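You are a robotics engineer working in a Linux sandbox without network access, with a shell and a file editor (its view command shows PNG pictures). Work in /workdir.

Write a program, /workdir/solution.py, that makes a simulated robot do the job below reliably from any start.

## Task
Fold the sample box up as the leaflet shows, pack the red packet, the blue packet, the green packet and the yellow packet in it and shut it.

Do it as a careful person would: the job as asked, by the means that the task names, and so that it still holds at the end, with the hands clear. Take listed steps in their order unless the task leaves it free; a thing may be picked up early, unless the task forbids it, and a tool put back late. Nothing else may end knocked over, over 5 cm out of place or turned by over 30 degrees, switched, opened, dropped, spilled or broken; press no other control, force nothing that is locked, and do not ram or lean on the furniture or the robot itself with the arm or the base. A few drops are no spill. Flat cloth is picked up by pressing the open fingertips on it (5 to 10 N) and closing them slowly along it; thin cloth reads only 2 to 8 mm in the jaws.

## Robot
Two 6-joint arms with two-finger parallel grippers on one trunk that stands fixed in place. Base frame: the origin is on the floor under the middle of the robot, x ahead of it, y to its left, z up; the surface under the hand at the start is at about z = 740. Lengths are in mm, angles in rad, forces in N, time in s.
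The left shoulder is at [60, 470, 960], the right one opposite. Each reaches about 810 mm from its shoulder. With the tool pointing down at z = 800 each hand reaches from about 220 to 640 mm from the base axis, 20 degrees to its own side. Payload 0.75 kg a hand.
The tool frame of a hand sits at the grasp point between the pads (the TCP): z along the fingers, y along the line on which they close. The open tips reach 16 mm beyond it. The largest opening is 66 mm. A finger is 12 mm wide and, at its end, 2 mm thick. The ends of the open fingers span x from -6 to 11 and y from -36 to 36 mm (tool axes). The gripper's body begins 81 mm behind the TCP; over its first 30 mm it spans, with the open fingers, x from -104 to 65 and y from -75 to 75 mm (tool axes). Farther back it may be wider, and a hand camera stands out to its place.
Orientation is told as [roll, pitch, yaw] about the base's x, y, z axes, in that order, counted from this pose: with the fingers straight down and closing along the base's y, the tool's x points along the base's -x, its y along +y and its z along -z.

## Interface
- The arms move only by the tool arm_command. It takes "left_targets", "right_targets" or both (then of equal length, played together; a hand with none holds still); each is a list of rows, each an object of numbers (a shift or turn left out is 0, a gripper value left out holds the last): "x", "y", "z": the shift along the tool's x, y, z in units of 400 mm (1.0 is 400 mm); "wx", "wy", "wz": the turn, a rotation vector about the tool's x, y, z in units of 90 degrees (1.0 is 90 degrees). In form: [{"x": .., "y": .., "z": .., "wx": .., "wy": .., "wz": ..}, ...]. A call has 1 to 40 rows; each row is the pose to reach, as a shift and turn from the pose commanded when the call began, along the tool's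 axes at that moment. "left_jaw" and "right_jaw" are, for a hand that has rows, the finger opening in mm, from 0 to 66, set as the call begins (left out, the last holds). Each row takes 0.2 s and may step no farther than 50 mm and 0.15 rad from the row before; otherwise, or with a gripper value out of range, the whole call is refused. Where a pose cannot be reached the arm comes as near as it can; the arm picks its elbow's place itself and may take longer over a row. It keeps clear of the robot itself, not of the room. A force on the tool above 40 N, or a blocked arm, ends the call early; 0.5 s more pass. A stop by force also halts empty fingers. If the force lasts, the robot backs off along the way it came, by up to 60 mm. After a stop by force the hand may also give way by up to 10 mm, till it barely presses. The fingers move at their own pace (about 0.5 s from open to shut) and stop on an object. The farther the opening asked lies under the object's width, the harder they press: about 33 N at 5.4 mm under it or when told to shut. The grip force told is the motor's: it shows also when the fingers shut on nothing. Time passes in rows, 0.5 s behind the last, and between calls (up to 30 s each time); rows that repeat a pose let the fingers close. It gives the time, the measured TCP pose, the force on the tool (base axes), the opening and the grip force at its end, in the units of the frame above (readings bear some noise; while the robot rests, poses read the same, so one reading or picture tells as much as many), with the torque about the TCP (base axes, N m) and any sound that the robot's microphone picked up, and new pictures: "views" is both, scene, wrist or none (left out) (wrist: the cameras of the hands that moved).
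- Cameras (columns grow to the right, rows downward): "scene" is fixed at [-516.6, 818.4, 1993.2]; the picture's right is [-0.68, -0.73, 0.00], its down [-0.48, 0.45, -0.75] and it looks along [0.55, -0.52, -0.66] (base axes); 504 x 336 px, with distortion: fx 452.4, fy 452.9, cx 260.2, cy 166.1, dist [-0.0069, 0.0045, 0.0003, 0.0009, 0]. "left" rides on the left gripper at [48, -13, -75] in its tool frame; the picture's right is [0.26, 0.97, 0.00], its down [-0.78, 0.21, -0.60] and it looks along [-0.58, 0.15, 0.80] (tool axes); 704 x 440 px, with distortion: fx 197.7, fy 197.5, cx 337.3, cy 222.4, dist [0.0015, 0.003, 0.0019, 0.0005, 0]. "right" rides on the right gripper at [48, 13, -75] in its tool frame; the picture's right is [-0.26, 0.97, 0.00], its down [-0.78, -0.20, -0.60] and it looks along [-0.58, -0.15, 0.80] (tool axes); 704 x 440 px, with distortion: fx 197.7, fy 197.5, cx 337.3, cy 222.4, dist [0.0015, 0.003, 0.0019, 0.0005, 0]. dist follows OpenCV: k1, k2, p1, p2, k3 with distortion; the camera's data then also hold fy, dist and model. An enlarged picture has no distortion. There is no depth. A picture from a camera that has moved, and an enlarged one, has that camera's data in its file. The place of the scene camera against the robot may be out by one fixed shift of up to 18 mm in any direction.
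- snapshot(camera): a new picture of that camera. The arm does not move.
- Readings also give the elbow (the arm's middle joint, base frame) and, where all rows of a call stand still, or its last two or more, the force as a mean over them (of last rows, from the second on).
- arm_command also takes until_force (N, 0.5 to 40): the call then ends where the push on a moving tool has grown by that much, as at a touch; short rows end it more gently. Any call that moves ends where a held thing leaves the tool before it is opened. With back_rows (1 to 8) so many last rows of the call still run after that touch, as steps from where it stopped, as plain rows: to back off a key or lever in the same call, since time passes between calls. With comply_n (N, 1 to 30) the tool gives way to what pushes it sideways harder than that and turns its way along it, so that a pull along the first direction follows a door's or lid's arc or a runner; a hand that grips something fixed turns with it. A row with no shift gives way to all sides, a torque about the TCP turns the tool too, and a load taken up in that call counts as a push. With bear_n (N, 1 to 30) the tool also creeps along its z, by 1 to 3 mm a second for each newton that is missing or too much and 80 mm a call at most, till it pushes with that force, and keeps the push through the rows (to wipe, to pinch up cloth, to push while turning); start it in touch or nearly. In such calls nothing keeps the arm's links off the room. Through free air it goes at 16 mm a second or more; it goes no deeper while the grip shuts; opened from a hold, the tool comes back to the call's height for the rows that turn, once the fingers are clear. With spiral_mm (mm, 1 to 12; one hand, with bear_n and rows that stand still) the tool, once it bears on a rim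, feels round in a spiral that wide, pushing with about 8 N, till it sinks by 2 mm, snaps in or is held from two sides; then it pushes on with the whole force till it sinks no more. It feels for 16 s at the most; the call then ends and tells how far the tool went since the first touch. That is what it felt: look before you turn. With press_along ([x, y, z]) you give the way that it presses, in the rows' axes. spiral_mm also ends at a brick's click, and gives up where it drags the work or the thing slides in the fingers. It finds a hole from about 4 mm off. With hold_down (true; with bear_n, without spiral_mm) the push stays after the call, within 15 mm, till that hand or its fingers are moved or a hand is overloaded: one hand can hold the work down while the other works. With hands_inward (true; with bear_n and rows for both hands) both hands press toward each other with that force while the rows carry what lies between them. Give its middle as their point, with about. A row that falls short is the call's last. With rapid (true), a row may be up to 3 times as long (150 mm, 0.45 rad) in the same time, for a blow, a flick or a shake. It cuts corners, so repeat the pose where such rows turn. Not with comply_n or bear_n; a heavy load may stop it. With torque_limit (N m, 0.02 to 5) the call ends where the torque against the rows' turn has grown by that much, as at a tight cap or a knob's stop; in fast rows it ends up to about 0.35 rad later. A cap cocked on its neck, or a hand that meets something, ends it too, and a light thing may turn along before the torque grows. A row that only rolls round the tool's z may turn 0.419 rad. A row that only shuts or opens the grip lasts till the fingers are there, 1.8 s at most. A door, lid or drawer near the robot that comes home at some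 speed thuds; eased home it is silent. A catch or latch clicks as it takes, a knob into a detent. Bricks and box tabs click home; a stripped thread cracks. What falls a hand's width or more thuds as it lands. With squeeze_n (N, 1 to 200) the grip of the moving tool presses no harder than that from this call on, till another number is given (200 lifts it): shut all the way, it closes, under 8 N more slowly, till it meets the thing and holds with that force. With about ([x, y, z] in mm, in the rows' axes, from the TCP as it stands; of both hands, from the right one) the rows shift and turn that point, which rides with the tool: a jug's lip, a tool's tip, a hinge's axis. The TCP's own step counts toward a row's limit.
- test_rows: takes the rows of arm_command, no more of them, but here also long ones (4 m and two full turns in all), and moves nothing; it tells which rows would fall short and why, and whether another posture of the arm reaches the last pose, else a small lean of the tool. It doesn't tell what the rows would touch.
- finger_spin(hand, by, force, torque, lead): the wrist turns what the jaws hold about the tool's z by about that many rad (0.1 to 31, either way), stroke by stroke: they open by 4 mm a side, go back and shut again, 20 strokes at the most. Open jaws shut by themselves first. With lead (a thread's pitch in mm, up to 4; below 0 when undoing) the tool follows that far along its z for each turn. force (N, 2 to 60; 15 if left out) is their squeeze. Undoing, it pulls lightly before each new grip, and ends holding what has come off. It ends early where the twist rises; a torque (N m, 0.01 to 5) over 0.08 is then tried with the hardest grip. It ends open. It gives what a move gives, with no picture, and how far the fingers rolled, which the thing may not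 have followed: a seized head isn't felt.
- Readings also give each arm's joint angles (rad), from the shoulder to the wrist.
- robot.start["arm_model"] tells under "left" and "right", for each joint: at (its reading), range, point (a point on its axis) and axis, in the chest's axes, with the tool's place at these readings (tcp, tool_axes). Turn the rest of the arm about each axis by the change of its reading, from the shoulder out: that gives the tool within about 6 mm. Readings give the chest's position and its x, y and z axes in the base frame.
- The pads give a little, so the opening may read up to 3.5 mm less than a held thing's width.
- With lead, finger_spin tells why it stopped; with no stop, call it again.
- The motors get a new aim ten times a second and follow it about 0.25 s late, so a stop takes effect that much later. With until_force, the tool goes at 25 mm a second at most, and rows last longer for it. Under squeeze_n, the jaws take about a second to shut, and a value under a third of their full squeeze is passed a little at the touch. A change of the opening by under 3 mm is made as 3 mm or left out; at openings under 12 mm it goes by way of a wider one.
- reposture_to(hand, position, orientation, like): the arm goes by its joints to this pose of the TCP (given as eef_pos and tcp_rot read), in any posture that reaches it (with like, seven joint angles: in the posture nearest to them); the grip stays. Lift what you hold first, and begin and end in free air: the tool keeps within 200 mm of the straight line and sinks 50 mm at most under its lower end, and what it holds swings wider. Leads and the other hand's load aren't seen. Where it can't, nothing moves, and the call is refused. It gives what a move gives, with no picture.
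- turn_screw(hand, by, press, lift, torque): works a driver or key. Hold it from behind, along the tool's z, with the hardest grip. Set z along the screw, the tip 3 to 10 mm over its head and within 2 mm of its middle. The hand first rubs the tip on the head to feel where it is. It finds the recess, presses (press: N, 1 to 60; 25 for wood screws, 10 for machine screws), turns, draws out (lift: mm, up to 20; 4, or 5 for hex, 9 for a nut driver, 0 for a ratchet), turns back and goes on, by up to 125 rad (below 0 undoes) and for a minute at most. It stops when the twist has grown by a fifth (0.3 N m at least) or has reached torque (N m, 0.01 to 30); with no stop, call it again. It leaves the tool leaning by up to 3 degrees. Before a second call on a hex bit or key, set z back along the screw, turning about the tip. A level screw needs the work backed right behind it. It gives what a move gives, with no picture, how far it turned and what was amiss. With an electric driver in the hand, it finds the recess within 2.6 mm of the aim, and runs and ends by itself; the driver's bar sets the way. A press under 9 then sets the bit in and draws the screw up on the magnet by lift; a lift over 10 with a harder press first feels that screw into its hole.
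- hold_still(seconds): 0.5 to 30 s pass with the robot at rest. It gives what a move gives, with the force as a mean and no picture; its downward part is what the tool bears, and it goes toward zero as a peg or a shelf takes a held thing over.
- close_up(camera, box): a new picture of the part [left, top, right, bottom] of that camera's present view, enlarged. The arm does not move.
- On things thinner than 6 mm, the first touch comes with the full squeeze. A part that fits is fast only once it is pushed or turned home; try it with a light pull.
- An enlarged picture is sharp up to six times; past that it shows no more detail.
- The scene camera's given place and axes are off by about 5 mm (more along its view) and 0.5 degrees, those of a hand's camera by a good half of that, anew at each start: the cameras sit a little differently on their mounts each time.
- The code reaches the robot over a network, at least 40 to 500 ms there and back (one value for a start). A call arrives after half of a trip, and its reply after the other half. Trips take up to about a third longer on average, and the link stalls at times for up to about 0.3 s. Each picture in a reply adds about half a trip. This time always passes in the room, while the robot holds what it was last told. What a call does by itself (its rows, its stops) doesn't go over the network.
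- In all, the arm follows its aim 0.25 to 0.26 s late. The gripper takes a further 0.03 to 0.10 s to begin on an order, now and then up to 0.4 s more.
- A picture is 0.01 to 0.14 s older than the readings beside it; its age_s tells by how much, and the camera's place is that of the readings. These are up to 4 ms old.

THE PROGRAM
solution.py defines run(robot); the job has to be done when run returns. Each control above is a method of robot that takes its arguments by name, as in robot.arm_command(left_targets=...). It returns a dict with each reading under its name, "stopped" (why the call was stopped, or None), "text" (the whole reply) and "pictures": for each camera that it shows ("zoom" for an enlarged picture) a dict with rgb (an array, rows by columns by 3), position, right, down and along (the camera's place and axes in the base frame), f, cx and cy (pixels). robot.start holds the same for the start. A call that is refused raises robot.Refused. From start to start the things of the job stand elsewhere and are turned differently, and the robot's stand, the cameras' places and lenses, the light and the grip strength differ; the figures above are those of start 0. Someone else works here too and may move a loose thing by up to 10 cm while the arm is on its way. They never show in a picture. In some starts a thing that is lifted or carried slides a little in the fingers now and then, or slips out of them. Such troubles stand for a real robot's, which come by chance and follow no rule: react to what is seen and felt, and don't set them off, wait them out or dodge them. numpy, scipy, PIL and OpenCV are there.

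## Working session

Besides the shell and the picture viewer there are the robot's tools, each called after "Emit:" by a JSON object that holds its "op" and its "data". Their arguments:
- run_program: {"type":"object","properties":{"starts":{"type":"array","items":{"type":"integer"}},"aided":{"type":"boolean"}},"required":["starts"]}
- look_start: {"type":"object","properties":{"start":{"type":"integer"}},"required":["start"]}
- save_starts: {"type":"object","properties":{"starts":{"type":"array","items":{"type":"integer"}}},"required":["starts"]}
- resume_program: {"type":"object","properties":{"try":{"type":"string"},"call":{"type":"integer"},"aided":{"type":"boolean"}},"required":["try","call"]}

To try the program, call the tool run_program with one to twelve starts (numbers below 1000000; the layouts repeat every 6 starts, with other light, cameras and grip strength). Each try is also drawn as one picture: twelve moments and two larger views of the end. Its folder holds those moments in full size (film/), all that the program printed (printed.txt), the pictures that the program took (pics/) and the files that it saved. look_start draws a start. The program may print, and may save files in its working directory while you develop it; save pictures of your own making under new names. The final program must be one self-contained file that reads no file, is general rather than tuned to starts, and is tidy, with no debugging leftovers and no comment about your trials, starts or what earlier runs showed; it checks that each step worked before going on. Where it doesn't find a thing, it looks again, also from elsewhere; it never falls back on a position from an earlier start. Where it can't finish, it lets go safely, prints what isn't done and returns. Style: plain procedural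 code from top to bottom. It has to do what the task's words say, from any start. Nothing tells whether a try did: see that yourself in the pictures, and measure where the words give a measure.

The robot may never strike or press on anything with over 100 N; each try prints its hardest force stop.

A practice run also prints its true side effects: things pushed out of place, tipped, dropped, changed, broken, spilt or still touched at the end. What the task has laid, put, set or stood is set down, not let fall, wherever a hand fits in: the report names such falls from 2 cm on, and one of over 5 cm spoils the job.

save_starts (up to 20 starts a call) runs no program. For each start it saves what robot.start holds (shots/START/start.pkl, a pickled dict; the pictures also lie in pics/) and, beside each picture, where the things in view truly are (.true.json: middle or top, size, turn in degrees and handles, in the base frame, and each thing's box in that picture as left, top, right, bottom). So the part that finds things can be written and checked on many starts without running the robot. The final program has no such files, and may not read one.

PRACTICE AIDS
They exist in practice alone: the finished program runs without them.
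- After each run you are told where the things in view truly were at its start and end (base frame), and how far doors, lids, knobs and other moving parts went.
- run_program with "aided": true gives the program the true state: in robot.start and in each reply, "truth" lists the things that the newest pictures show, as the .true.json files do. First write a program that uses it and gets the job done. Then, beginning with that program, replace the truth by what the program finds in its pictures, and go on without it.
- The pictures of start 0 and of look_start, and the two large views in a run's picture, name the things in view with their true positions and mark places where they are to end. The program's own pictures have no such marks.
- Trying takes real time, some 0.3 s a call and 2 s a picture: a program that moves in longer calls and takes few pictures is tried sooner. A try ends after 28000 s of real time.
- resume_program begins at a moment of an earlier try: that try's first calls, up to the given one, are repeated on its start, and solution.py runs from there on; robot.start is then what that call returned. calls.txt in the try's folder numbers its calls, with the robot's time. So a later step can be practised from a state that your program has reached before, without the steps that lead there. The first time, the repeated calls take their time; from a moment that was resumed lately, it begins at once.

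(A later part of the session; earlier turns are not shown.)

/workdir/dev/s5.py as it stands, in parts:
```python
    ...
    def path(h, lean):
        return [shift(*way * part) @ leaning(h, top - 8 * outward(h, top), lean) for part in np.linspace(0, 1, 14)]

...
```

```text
truly, at the end (base frame, mm): sample box wall top middle [422.0, -95.0, 792.0], turned to 87.3 degrees (shut 90.0, open 0.0); sample box front wall middle [423.0, -98.0, 767.0], turned to 89.4 degrees (shut 90.0, open 0.0); sample box inner wall middle [421.0, -91.0, 767.0], turned to 91.9 degrees (shut 90.0, open 0.0); sample box lid middle [401.0, -14.0, 788.0], turned to 92.4 degrees (shut 90.0, open 0.0); sample box right side middle [500.0, 7.0, 767.0], turned to 89.5 degrees (shut 90.0, open 0.0); sample box left side middle [304.0, -44.0, 767.0], turned to 89.5 degrees (shut 90.0, open 0.0); sample box back wall middle [382.0, 60.0, 767.0], turned to 90.0 degrees (shut 90.0, open 0.0)
truly, parts that move: sample box left side turns from 90 (shut) to 0 (open) degrees: 0 at the start, 0 to 136.9 on the way, 89.5 at the end; sample box left front ear turns from 90 (shut) to 0 (open) degrees: -0 at the start, -3.4 to 144.8 on the way, 89.6 at the end; sample box left back ear turns from 90 (shut) to 0 (open) degrees: 0 at the start, -3.5 to 137.4 on the way, 83.2 at the end; sample box front wall turns from 90 (shut) to 0 (open) degrees: -0 at the start, -3.7 to 90.5 on the way, 89.4 at the end; sample box back wall turns from 90 (shut) to 0 (open) degrees: -0 at the start, -1.7 to 90.5 on the way, 90 at the end; sample box wall top turns from 90 (shut) to 0 (open) degrees: -0 at the start, -0.1 to 98.2 on the way, 87.3 at the end; sample box inner wall turns from 90 (shut) to 0 (open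) degrees: -0 at the start, -0 to 108.8 on the way, 91.9 at the end; sample box left lid wing turns from 90 (shut) to 0 (open) degrees: 0 at the start, 0 to 143.4 on the way, 87.9 at the end
Could not shut the box at this attempt: the lid did not stay shut
The box is folded, packed and shut.

start 94: the program ran to its end; ended at 1751 s after 703 calls; force stops 0; side effects: none; picture: runs/110_start94/film.png
truly, at the start (base frame, mm): sample box middle [369.0, 242.0, 741.0], turned 43.0 degrees; red packet middle [400.0, -16.0, 753.0], turned 22.0 degrees; sample box inside top [368.0, 243.0, 743.0], turned 43.0 degrees; blue packet middle [493.0, -61.0, 753.0], turned 70.0 degrees; green packet middle [516.0, 71.0, 753.0], turned 43.0 degrees; yellow packet middle [564.0, 16.0, 753.0], turned 44.0 degrees; sample box right side middle [462.0, 328.0, 741.0], turned to 0.0 degrees (shut 90.0, open 0.0); sample box right back ear middle [390.0, 406.0, 741.0], turned to 0.0 degrees (shut 90.0, open 0.0); sample box back wall middle [297.0, 320.0, 741.0], turned to -0.0 degrees (shut 90.0, open 0.0); leaflet middle [546.0, 482.0, 873.0], turned -43.0 degrees; sample box left front ear middle [350.0, 77.0, 741.0], turned to -0.0 degrees (shut 90.0, open 0.0); sample box right front ear middle [535.0, 250.0, 741.0], turned to -0.0 degrees (shut 90.0, open 0.0); sample box front wall middle [442.0, 164.0, 741.0], turned to -0.0 degrees (shut 90.0, open 0.0); sample box right lid wing middle [310.0, 476.0, 741.0], turned to 0.0 degrees (shut 90.0, open 0.0); sample box lid middle [227.0, 395.0, 741.0], turned to 0.0 degrees (shut 90.0, open 0.0); sample box wall top middle [461.0, 143.0, 741.0], turned to -0.0 degrees (shut 90.0, open 0.0)
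truly, at the end (base frame, mm): sample box wall top middle [430.0, -100.0, 792.0], turned to 87.8 degrees (shut 90.0, open 0.0); sample box lid flap middle [428.0, -92.0, 775.0], turned to 88.2 degrees (shut 90.0, open 0.0); sample box front wall middle [431.0, -103.0, 767.0], turned to 89.4 degrees (shut 90.0, open 0.0); sample box inner wall middle [429.0, -96.0, 767.0], turned to 91.4 degrees (shut 90.0, open 0.0); sample box lid middle [408.0, -17.0, 793.0], turned to 91.3 degrees (shut 90.0, open 0.0); sample box left lid wing middle [315.0, -46.0, 774.0], turned to 87.8 degrees (shut 90.0, open 0.0); sample box left side middle [312.0, -50.0, 767.0], turned to 89.6 degrees (shut 90.0, open 0.0); sample box right side middle [508.0, 2.0, 767.0], turned to 89.6 degrees (shut 90.0, open 0.0); leaflet middle [546.0, 482.0, 873.0], turned -43.0 degrees; sample box back wall middle [389.0, 56.0, 767.0], turned to 87.3 degrees (shut 90.0, open 0.0)
truly, parts that move: sample box right side turns from 90 (shut) to 0 (open) degrees: 0 at the start, 0 to 137.9 on the way, 89.6 at the end; sample box right back ear turns from 90 (shut) to 0 (open) degrees: 0 at the start, -5 to 137.7 on the way, 89.4 at the end; sample box back wall turns from 90 (shut) to 0 (open) degrees: -0 at the start, -1.8 to 90.5 on the way, 87.3 at the end; sample box left front ear turns from 90 (shut) to 0 (open) degrees: -0 at the start, -2.6 to 147.4 on the way, 89.6 at the end; sample box right front ear turns from 90 (shut) to 0 (open) degrees: -0 at the start, -4.9 to 138.8 on the way, 89.6 at the end; sample box front wall turns from 90 (shut) to 0 (open) degrees: -0 at the start, -4.3 to 90.5 on the way, 89.4 at the end; sample box right lid wing turns from 90 (shut) to 0 (open) degrees: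 0 at the start, 0 to 143.9 on the way, 87.8 at the end; sample box lid turns from 90 (shut) to 0 (open) degrees: 0 at the start, -1.2 to 93 on the way, 91.3 at the end
The box is folded, packed and shut.

start 95: the program ran to its end; ended at 1441 s after 581 calls; force stops 0; side effects: none; picture: runs/110_start95/film.png
truly, at the start (base frame, mm): sample box middle [434.0, 31.0, 741.0], turned 5.0 degrees; red packet middle [390.0, -234.0, 753.0], turned 2.0 degrees; sample box inside top [434.0, 33.0, 743.0], turned 5.0 degrees; blue packet middle [394.0, -327.0, 753.0], turned -23.0 degrees; green packet middle [519.0, -279.0, 753.0], turned 6.0 degrees; yellow packet middle [525.0, -378.0, 753.0], turned 19.0 degrees; sample box left side middle [308.0, 20.0, 741.0], turned to 0.0 degrees (shut 90.0, open 0.0); sample box left back ear middle [298.0, 126.0, 741.0], turned to 0.0 degrees (shut 90.0, open 0.0); sample box left front ear middle [317.0, -87.0, 741.0], turned to -0.0 degrees (shut 90.0, open 0.0); sample box back wall middle [424.0, 137.0, 741.0], turned to -0.0 degrees (shut 90.0, open 0.0); sample box front wall middle [443.0, -75.0, 741.0], turned to -0.0 degrees (shut 90.0, open 0.0); sample box wall top middle [446.0, -104.0, 741.0], turned to -0.0 degrees (shut 90.0, open 0.0); sample box inner wall middle [448.0, -131.0, 741.0], turned to -0.0 degrees (shut 90.0, open 0.0); sample box left lid wing middle [299.0, 232.0, 741.0], turned to 0.0 degrees (shut 90.0, open 0.0); sample box right side middle [560.0, 42.0, 741.0], turned to 0.0 degrees (shut 90.0, open 0.0); sample box lid middle [415.0, 239.0, 741.0], turned to 0.0 degrees (shut 90.0, open 0.0)
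truly, at the end (base frame, mm): sample box wall top middle [424.0, -89.0, 792.0], turned to 88.0 degrees (shut 90.0, open 0.0); sample box front wall middle [424.0, -92.0, 767.0], turned to 89.4 degrees (shut 90.0, open 0.0); sample box lid flap middle [421.0, -81.0, 769.0], turned to 88.1 degrees (shut 90.0, open 0.0); sample box inner wall middle [422.0, -85.0, 767.0], turned to 91.1 degrees (shut 90.0, open 0.0); sample box lid middle [400.0, -7.0, 790.0], turned to 91.9 degrees (shut 90.0, open 0.0); sample box right side middle [500.0, 15.0, 767.0], turned to 89.5 degrees (shut 90.0, open 0.0); sample box left side middle [304.0, -41.0, 767.0], turned to 89.5 degrees (shut 90.0, open 0.0); sample box back wall middle [380.0, 66.0, 767.0], turned to 88.9 degrees (shut 90.0, open 0.0); leaflet middle [747.0, 8.0, 873.0], turned -90.0 degrees
truly, parts that move: sample box left side turns from 90 (shut) to 0 (open) degrees: 0 at the start, 0 to 136.8 on the way, 89.5 at the end; sample box left back ear turns from 90 (shut) to 0 (open) degrees: 0 at the start, -3.4 to 141.6 on the way, 89.5 at the end; sample box left front ear turns from 90 (shut) to 0 (open) degrees: -0 at the start, -3.3 to 146.3 on the way, 89.6 at the end; sample box back wall turns from 90 (shut) to 0 (open) degrees: -0 at the start, -1.4 to 90.5 on the way, 88.9 at the end; sample box front wall turns from 90 (shut) to 0 (open) degrees: -0 at the start, -4.1 to 90.6 on the way, 89.4 at the end; sample box wall top turns from 90 (shut) to 0 (open) degrees: -0 at the start, -0.4 to 98.2 on the way, 88 at the end; sample box inner wall turns from 90 (shut) to 0 (open) degrees: -0 at the start, -0 to 108.4 on the way, 91.1 at the end; sample box left lid wing turns from 90 (shut) to 0 (open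) degrees: 0 at the start, 0 to 144.5 on the way, 87.9 at the end
The box is folded, packed and shut.

start 96: the program ran to its end; ended at 1558 s after 627 calls; force stops 0; side effects: none; picture: runs/110_start96/film.png
truly, at the start (base frame, mm): sample box middle [478.0, 32.0, 741.0], turned -2.0 degrees; red packet middle [391.0, -224.0, 753.0], turned 9.0 degrees; sample box inside top [478.0, 34.0, 743.0], turned -2.0 degrees; blue packet middle [383.0, -301.0, 753.0], turned -2.0 degrees; green packet middle [496.0, -220.0, 753.0], turned 4.0 degrees; yellow packet middle [574.0, -291.0, 753.0], turned -6.0 degrees; sample box left side middle [351.0, 37.0, 741.0], turned to 0.0 degrees (shut 90.0, open 0.0); sample box left back ear middle [356.0, 144.0, 741.0], turned to 0.0 degrees (shut 90.0, open 0.0); sample box left front ear middle [347.0, -70.0, 741.0], turned to -0.0 degrees (shut 90.0, open 0.0); sample box inner wall middle [471.0, -131.0, 741.0], turned to -0.0 degrees (shut 90.0, open 0.0); sample box back wall middle [482.0, 139.0, 741.0], turned to -0.0 degrees (shut 90.0, open 0.0); sample box left lid wing middle [370.0, 248.0, 741.0], turned to 0.0 degrees (shut 90.0, open 0.0); sample box front wall middle [474.0, -74.0, 741.0], turned to -0.0 degrees (shut 90.0, open 0.0); sample box wall top middle [472.0, -103.0, 741.0], turned to -0.0 degrees (shut 90.0, open 0.0); sample box lid middle [486.0, 240.0, 741.0], turned to 0.0 degrees (shut 90.0, open 0.0); sample box right side middle [604.0, 27.0, 741.0], turned to 0.0 degrees (shut 90.0, open 0.0)
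truly, at the end (base frame, mm): sample box wall top middle [436.0, -93.0, 792.0], turned to 89.4 degrees (shut 90.0, open 0.0); sample box lid flap middle [434.0, -84.0, 774.0], turned to 88.2 degrees (shut 90.0, open 0.0); sample box front wall middle [437.0, -96.0, 767.0], turned to 89.4 degrees (shut 90.0, open 0.0); sample box lid middle [413.0, -10.0, 793.0], turned to 91.3 degrees (shut 90.0, open 0.0); sample box left lid wing middle [320.0, -39.0, 774.0], turned to 87.8 degrees (shut 90.0, open 0.0); sample box right side middle [513.0, 10.0, 767.0], turned to 89.5 degrees (shut 90.0, open 0.0); sample box left side middle [317.0, -44.0, 767.0], turned to 89.5 degrees (shut 90.0, open 0.0); sample box back wall middle [393.0, 63.0, 767.0], turned to 87.3 degrees (shut 90.0, open 0.0)
truly, parts that move: sample box left side turns from 90 (shut) to 0 (open) degrees: 0 at the start, 0 to 137.1 on the way, 89.5 at the end; sample box left back ear turns from 90 (shut) to 0 (open) degrees: 0 at the start, -3.8 to 142.2 on the way, 89.4 at the end; sample box left front ear turns from 90 (shut) to 0 (open) degrees: -0 at the start, -3.7 to 144.5 on the way, 89.6 at the end; sample box inner wall turns from 90 (shut) to 0 (open) degrees: -0 at the start, -0.2 to 109.3 on the way, 89.8 at the end; sample box back wall turns from 90 (shut) to 0 (open) degrees: -0 at the start, -1.7 to 90.6 on the way, 87.3 at the end; sample box left lid wing turns from 90 (shut) to 0 (open) degrees: 0 at the start, 0 to 143.8 on the way, 87.8 at the end; sample box front wall turns from 90 (shut) to 0 (open) degrees: -0 at the start, -3.6 to 90.5 on the way, 89.4 at the end; sample box wall top turns from 90 (shut) to 0 (open) degrees: -0 at the start, -0.6 to 98.3 on the way, 89.4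 at the end
The box is folded, packed and shut.

start 97: the program ran to its end; ended at 1445 s after 604 calls; force stops 0; side effects: none; picture: runs/110_start97/film.png
truly, at the start (base frame, mm): sample box middle [414.0, 0.0, 741.0], turned 2.0 degrees; red packet middle [400.0, -215.0, 753.0], turned 3.0 degrees; sample box inside top [413.0, 2.0, 743.0], turned 2.0 degrees; blue packet middle [336.0, -303.0, 753.0], turned 5.0 degrees; green packet middle [517.0, -230.0, 753.0], turned -2.0 degrees; yellow packet middle [477.0, -335.0, 753.0], turned 14.0 degrees; sample box left side middle [287.0, -4.0, 741.0], turned to 0.0 degrees (shut 90.0, open 0.0); sample box front wall middle [417.0, -106.0, 741.0], turned to -0.0 degrees (shut 90.0, open 0.0); sample box back wall middle [410.0, 107.0, 741.0], turned to -0.0 degrees (shut 90.0, open 0.0); sample box left front ear middle [291.0, -111.0, 741.0], turned to -0.0 degrees (shut 90.0, open 0.0); sample box left back ear middle [283.0, 102.0, 741.0], turned to 0.0 degrees (shut 90.0, open 0.0); sample box wall top middle [418.0, -135.0, 741.0], turned to -0.0 degrees (shut 90.0, open 0.0); sample box inner wall middle [419.0, -162.0, 741.0], turned to -0.0 degrees (shut 90.0, open 0.0); sample box right side middle [540.0, 5.0, 741.0], turned to 0.0 degrees (shut 90.0, open 0.0); sample box right front ear middle [544.0, -103.0, 741.0], turned to -0.0 degrees (shut 90.0, open 0.0); sample box right back ear middle [536.0, 111.0, 741.0], turned to 0.0 degrees (shut 90.0, open 0.0)
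truly, at the end (base frame, mm): sample box wall top middle [425.0, -93.0, 792.0], turned to 83.7 degrees (shut 90.0, open 0.0); sample box lid flap middle [423.0, -85.0, 774.0], turned to 88.1 degrees (shut 90.0, open 0.0); sample box front wall middle [426.0, -96.0, 767.0], turned to 89.5 degrees (shut 90.0, open 0.0); sample box inner wall middle [424.0, -89.0, 768.0], turned to 95.4 degrees (shut 90.0, open 0.0); sample box lid middle [403.0, -10.0, 793.0], turned to 91.4 degrees (shut 90.0, open 0.0); sample box left lid wing middle [309.0, -39.0, 774.0], turned to 87.8 degrees (shut 90.0, open 0.0); sample box left side middle [307.0, -43.0, 767.0], turned to 89.5 degrees (shut 90.0, open 0.0); sample box right side middle [503.0, 10.0, 767.0], turned to 89.5 degrees (shut 90.0, open 0.0); sample box back wall middle [383.0, 63.0, 767.0], turned to 87.4 degrees (shut 90.0, open 0.0); leaflet middle [750.0, 19.0, 873.0], turned -100.0 degrees
truly, parts that move: sample box left side turns from 90 (shut) to 0 (open) degrees: 0 at the start, 0 to 137.3 on the way, 89.5 at the end; sample box front wall turns from 90 (shut) to 0 (open) degrees: -0 at the start, -3.4 to 90.5 on the way, 89.5 at the end; sample box back wall turns from 90 (shut) to 0 (open) degrees: -0 at the start, -2 to 90.5 on the way, 87.4 at the end; sample box left front ear turns from 90 (shut) to 0 (open) degrees: -0 at the start, -3.9 to 148.3 on the way, 89.6 at the end; sample box left back ear turns from 90 (shut) to 0 (open) degrees: 0 at the start, -4 to 134 on the way, 89.4 at the end; sample box wall top turns from 90 (shut) to 0 (open) degrees: -0 at the start, -0.4 to 98.1 on the way, 83.7 at the end; sample box inner wall turns from 90 (shut) to 0 (open) degrees: -0 at the start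, -0.1 to 109.9 on the way, 95.4 at the end; sample box right side turns from 90 (shut) to 0 (open) degrees: 0 at the start, 0 to 139.6 on the way, 89.5 at the end
The box is folded, packed and shut.

start 98: the program ran to its end; ended at 1574 s after 635 calls; force stops 0; side effects: none; picture: runs/110_start98/film.png
truly, at the start (base frame, mm): sample box middle [459.0, 32.0, 741.0], turned 0.0 degrees; red packet middle [394.0, -262.0, 753.0], turned 4.0 degrees; sample box inside top [459.0, 34.0, 743.0], turned 0.0 degrees; blue packet middle [415.0, -341.0, 753.0], turned -5.0 degrees; green packet middle [582.0, -241.0, 753.0], turned 7.0 degrees; yellow packet middle [524.0, -324.0, 753.0], turned 4.0 degrees; sample box left side middle [333.0, 32.0, 741.0], turned to 0.0 degrees (shut 90.0, open 0.0); sample box left back ear middle [333.0, 138.0, 741.0], turned to 0.0 degrees (shut 90.0, open 0.0); sample box left front ear middle [333.0, -76.0, 741.0], turned to -0.0 degrees (shut 90.0, open 0.0); sample box back wall middle [459.0, 139.0, 741.0], turned to -0.0 degrees (shut 90.0, open 0.0); sample box front wall middle [460.0, -75.0, 741.0], turned to -0.0 degrees (shut 90.0, open 0.0); sample box wall top middle [460.0, -103.0, 741.0], turned to -0.0 degrees (shut 90.0, open 0.0); sample box inner wall middle [460.0, -131.0, 741.0], turned to -0.0 degrees (shut 90.0, open 0.0); sample box left lid wing middle [342.0, 243.0, 741.0], turned to 0.0 degrees (shut 90.0, open 0.0); sample box lid middle [459.0, 240.0, 741.0], turned to 0.0 degrees (shut 90.0, open 0.0); sample box right side middle [586.0, 32.0, 741.0], turned to 0.0 degrees (shut 90.0, open 0.0)
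truly, at the end (base frame, mm): sample box wall top middle [419.0, -96.0, 792.0], turned to 87.2 degrees (shut 90.0, open 0.0); sample box lid flap middle [417.0, -88.0, 774.0], turned to 88.2 degrees (shut 90.0, open 0.0); sample box front wall middle [420.0, -99.0, 767.0], turned to 89.4 degrees (shut 90.0, open 0.0); sample box lid middle [398.0, -13.0, 793.0], turned to 91.3 degrees (shut 90.0, open 0.0); sample box right side middle [498.0, 6.0, 767.0], turned to 89.5 degrees (shut 90.0, open 0.0); sample box left side middle [301.0, -46.0, 767.0], turned to 89.5 degrees (shut 90.0, open 0.0); sample box back wall middle [378.0, 60.0, 767.0], turned to 87.3 degrees (shut 90.0, open 0.0); leaflet middle [798.0, -71.0, 873.0], turned -98.0 degrees
truly, parts that move: sample box left side turns from 90 (shut) to 0 (open) degrees: 0 at the start, 0 to 136.5 on the way, 89.5 at the end; sample box left back ear turns from 90 (shut) to 0 (open) degrees: 0 at the start, -2.9 to 142.9 on the way, 84.1 at the end; sample box left front ear turns from 90 (shut) to 0 (open) degrees: -0 at the start, -2.8 to 143.7 on the way, 89.6 at the end; sample box back wall turns from 90 (shut) to 0 (open) degrees: -0 at the start, -1.7 to 90.5 on the way, 87.3 at the end; sample box front wall turns from 90 (shut) to 0 (open) degrees: -0 at the start, -4.5 to 90.6 on the way, 89.4 at the end; sample box wall top turns from 90 (shut) to 0 (open) degrees: -0 at the start, -0.9 to 98.5 on the way, 87.2 at the end; sample box inner wall turns from 90 (shut) to 0 (open) degrees: -0 at the start, -0.4 to 108.8 on the way, 92 at the end; sample box left lid wing turns from 90 (shut) to 0 (open) degrees: 0 at the start, 0 to 144.9 on the way, 87.8 at the end
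The box is folded, packed and shut.
```

```bash
cd /workdir && cmp solution.py dev/final_110.py && echo same && cat /tmp/mont109.py && python3 /tmp/mont109.py 110; ls -la /tmp/m109.png; ls /workdir | head -50
```

```text
same
import glob,os,sys,re
import numpy as np,cv2
from PIL import Image
tiles=[]
for d in sorted(glob.glob('/workdir/runs/%s_start*'%sys.argv[1])):
    pics=sorted(glob.glob(d+'/pics/*_right.png'),key=lambda f:int(os.path.basename(f).split('_')[0]))
    inside=Image.open(pics[-2]).convert('RGB').crop((220,40,480,235)).resize((320,240),Image.LANCZOS)
    end=Image.open(sorted(glob.glob(d+'/film/*.png'))[-1]).convert('RGB')
    w,h=end.size
    end=end.crop((int(w*.22),int(h*.2),int(w*.86),int(h*.92))).resize((320,240),Image.LANCZOS)
    t=np.hstack([np.clip(np.array(i,float)*100/max(40,np.median(np.array(i))),0,255).astype(np.uint8) for i in (inside,end)]).copy()
    cv2.putText(t,d.split('start')[1],(5,22),0,0.8,(255,255,0),2);tiles.append(t)
while len(tiles)%3: tiles.append(np.zeros_like(tiles[0]))
Image.fromarray(np.vstack([np.hstack(tiles[i:i+3]) for i in range(0,len(tiles),3)])).save('/tmp/m109.png')
-rw-r--r-- 1 agent agent 2419671 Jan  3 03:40 /tmp/m109.png
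dev
pics
runs
shots
solution.py
start0
```

View /tmp/m109.png

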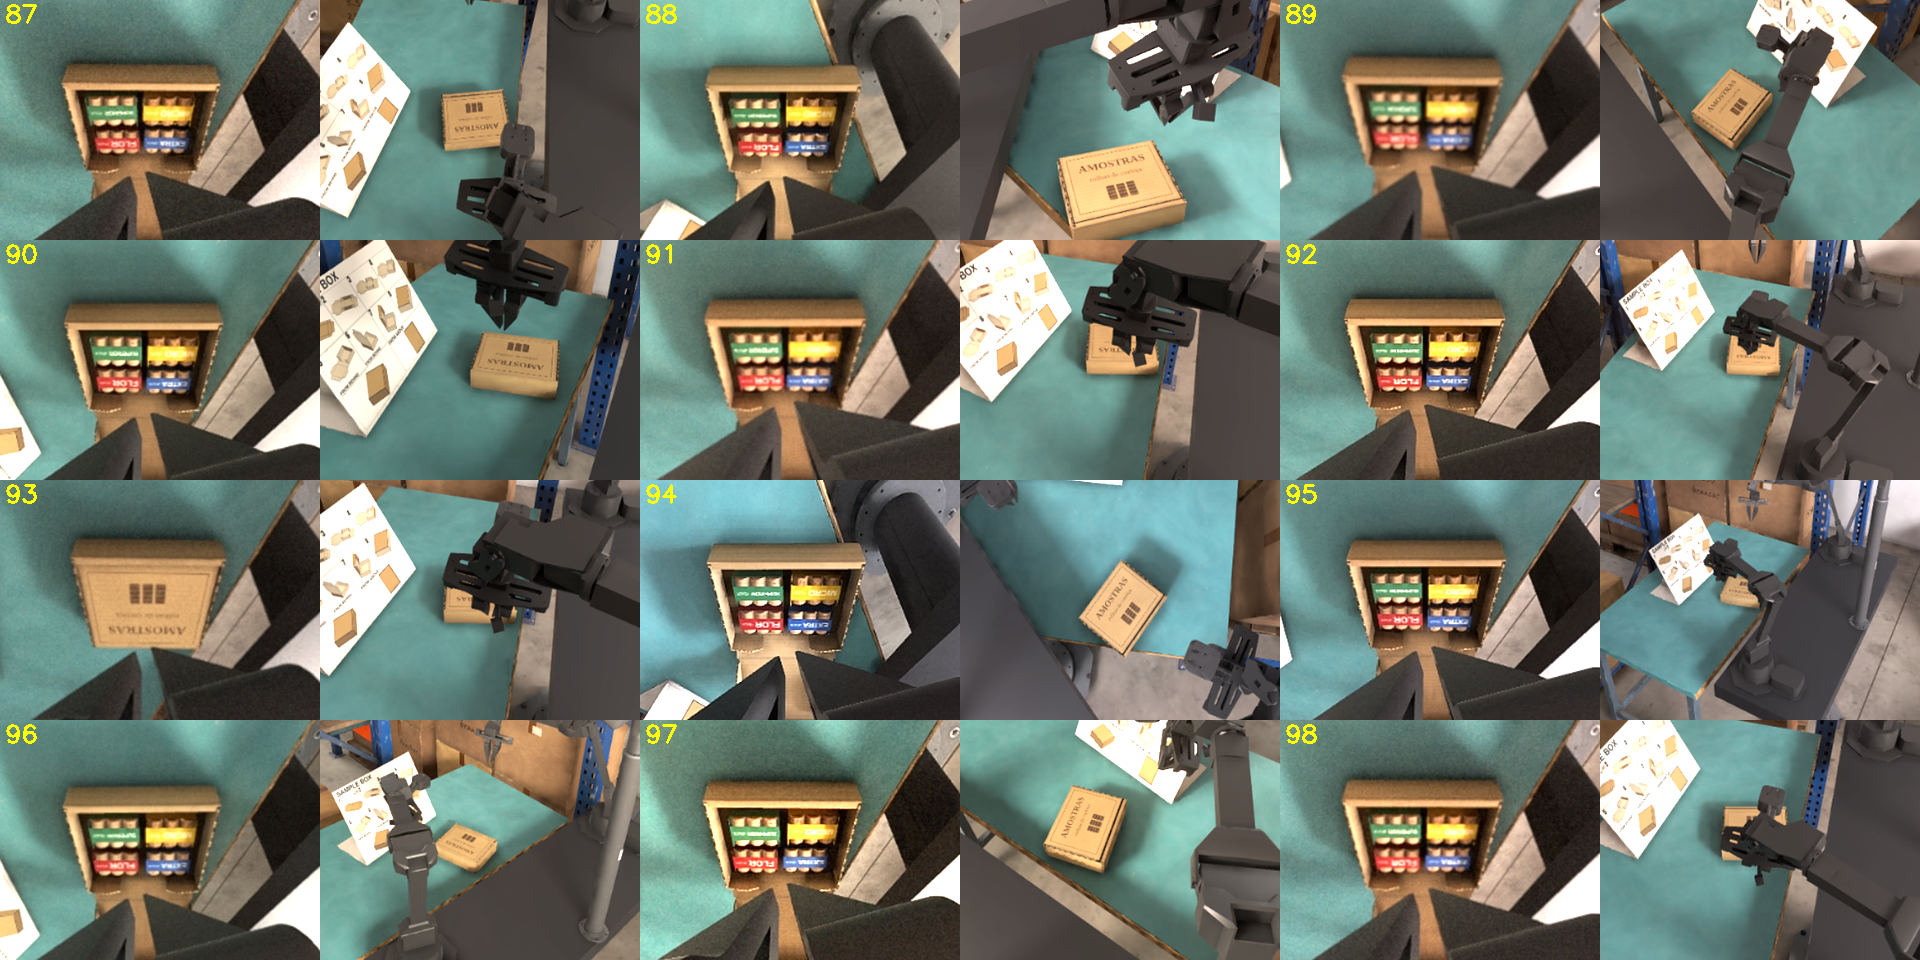

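```bash
cd /workdir && for d in runs/110_start*; do echo "== $d"; cat $d/printed.txt | head -20; ls $d; ls $d/pics | wc -l; tail -1 $d/calls.txt; done
```

```text
== runs/110_start87
The box is folded, packed and shut.
calls.txt
film
film.png
pics
printed.txt
solution.py
216
597 1508.1 s arm_command
== runs/110_start88
The box is folded, packed and shut.
calls.txt
film
film.png
pics
printed.txt
solution.py
250
700 1763.3 s arm_command
== runs/110_start89
The box is folded, packed and shut.
calls.txt
film
film.png
pics
printed.txt
solution.py
172
538 1358.9 s arm_command
== runs/110_start90
The box is folded, packed and shut.
calls.txt
film
film.png
pics
printed.txt
solution.py
194
616 1513.7 s arm_command
== runs/110_start91
The box is folded, packed and shut.
calls.txt
film
film.png
pics
printed.txt
solution.py
180
574 1452.3 s arm_command
== runs/110_start92
The box is folded, packed and shut.
calls.txt
film
film.png
pics
printed.txt
solution.py
184
582 1425.1 s arm_command
== runs/110_start93
Could not shut the box at this attempt: the lid did not stay shut
The box is folded, packed and shut.
calls.txt
film
film.png
pics
printed.txt
solution.py
266
803 2012.3 s arm_command
== runs/110_start94
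The box is folded, packed and shut.
calls.txt
film
film.png
pics
printed.txt
solution.py
252
703 1751.3 s arm_command
== runs/110_start95
The box is folded, packed and shut.
calls.txt
film
film.png
pics
printed.txt
solution.py
180
581 1441.4 s arm_command
== runs/110_start96
The box is folded, packed and shut.
calls.txt
film
film.png
pics
printed.txt
solution.py
194
627 1558.2 s arm_command
== runs/110_start97
The box is folded, packed and shut.
calls.txt
film
film.png
pics
printed.txt
solution.py
188
604 1445.3 s arm_command
== runs/110_start98
The box is folded, packed and shut.
calls.txt
film
film.png
pics
printed.txt
solution.py
196
635 1574.2 s arm_command
```

```bash
cd /workdir && cat > /tmp/m110b.py <<'E'
import glob,os
import numpy as np,cv2
from PIL import Image
def key(f): return int(os.path.basename(f).split('_')[0])
def norm(i): return np.clip(np.array(i,float)*100/max(40,np.median(np.array(i))),0,255).astype(np.uint8).copy()
tiles=[]
for d in sorted(glob.glob('runs/110_start*')):
    pics=sorted(glob.glob(d+'/pics/*_right.png'),key=key)
    t=norm(Image.open(pics[-1]).convert('RGB').crop((180,20,520,275)).resize((480,360),Image.LANCZOS))
    cv2.putText(t,d.split('start')[1]+' '+os.path.basename(pics[-1]),(5,22),0,0.7,(255,255,0),2);tiles.append(t)
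Image.fromarray(np.vstack([np.hstack(tiles[i:i+4]) for i in range(0,12,4)])).save('/tmp/m110b.png')
pics=sorted(glob.glob('runs/110_start93/pics/*.png'),key=key)[-16:]
tiles=[]
for p in pics:
    t=norm(Image.open(p).convert('RGB').resize((480,300),Image.LANCZOS))
    cv2.putText(t,os.path.basename(p),(5,22),0,0.7,(255,255,0),2);tiles.append(t)
Image.fromarray(np.vstack([np.hstack(tiles[i:i+4]) for i in range(0,16,4)])).save('/tmp/m110c.png')
E
python3 /tmp/m110b.py
```

```text
(no output)
```

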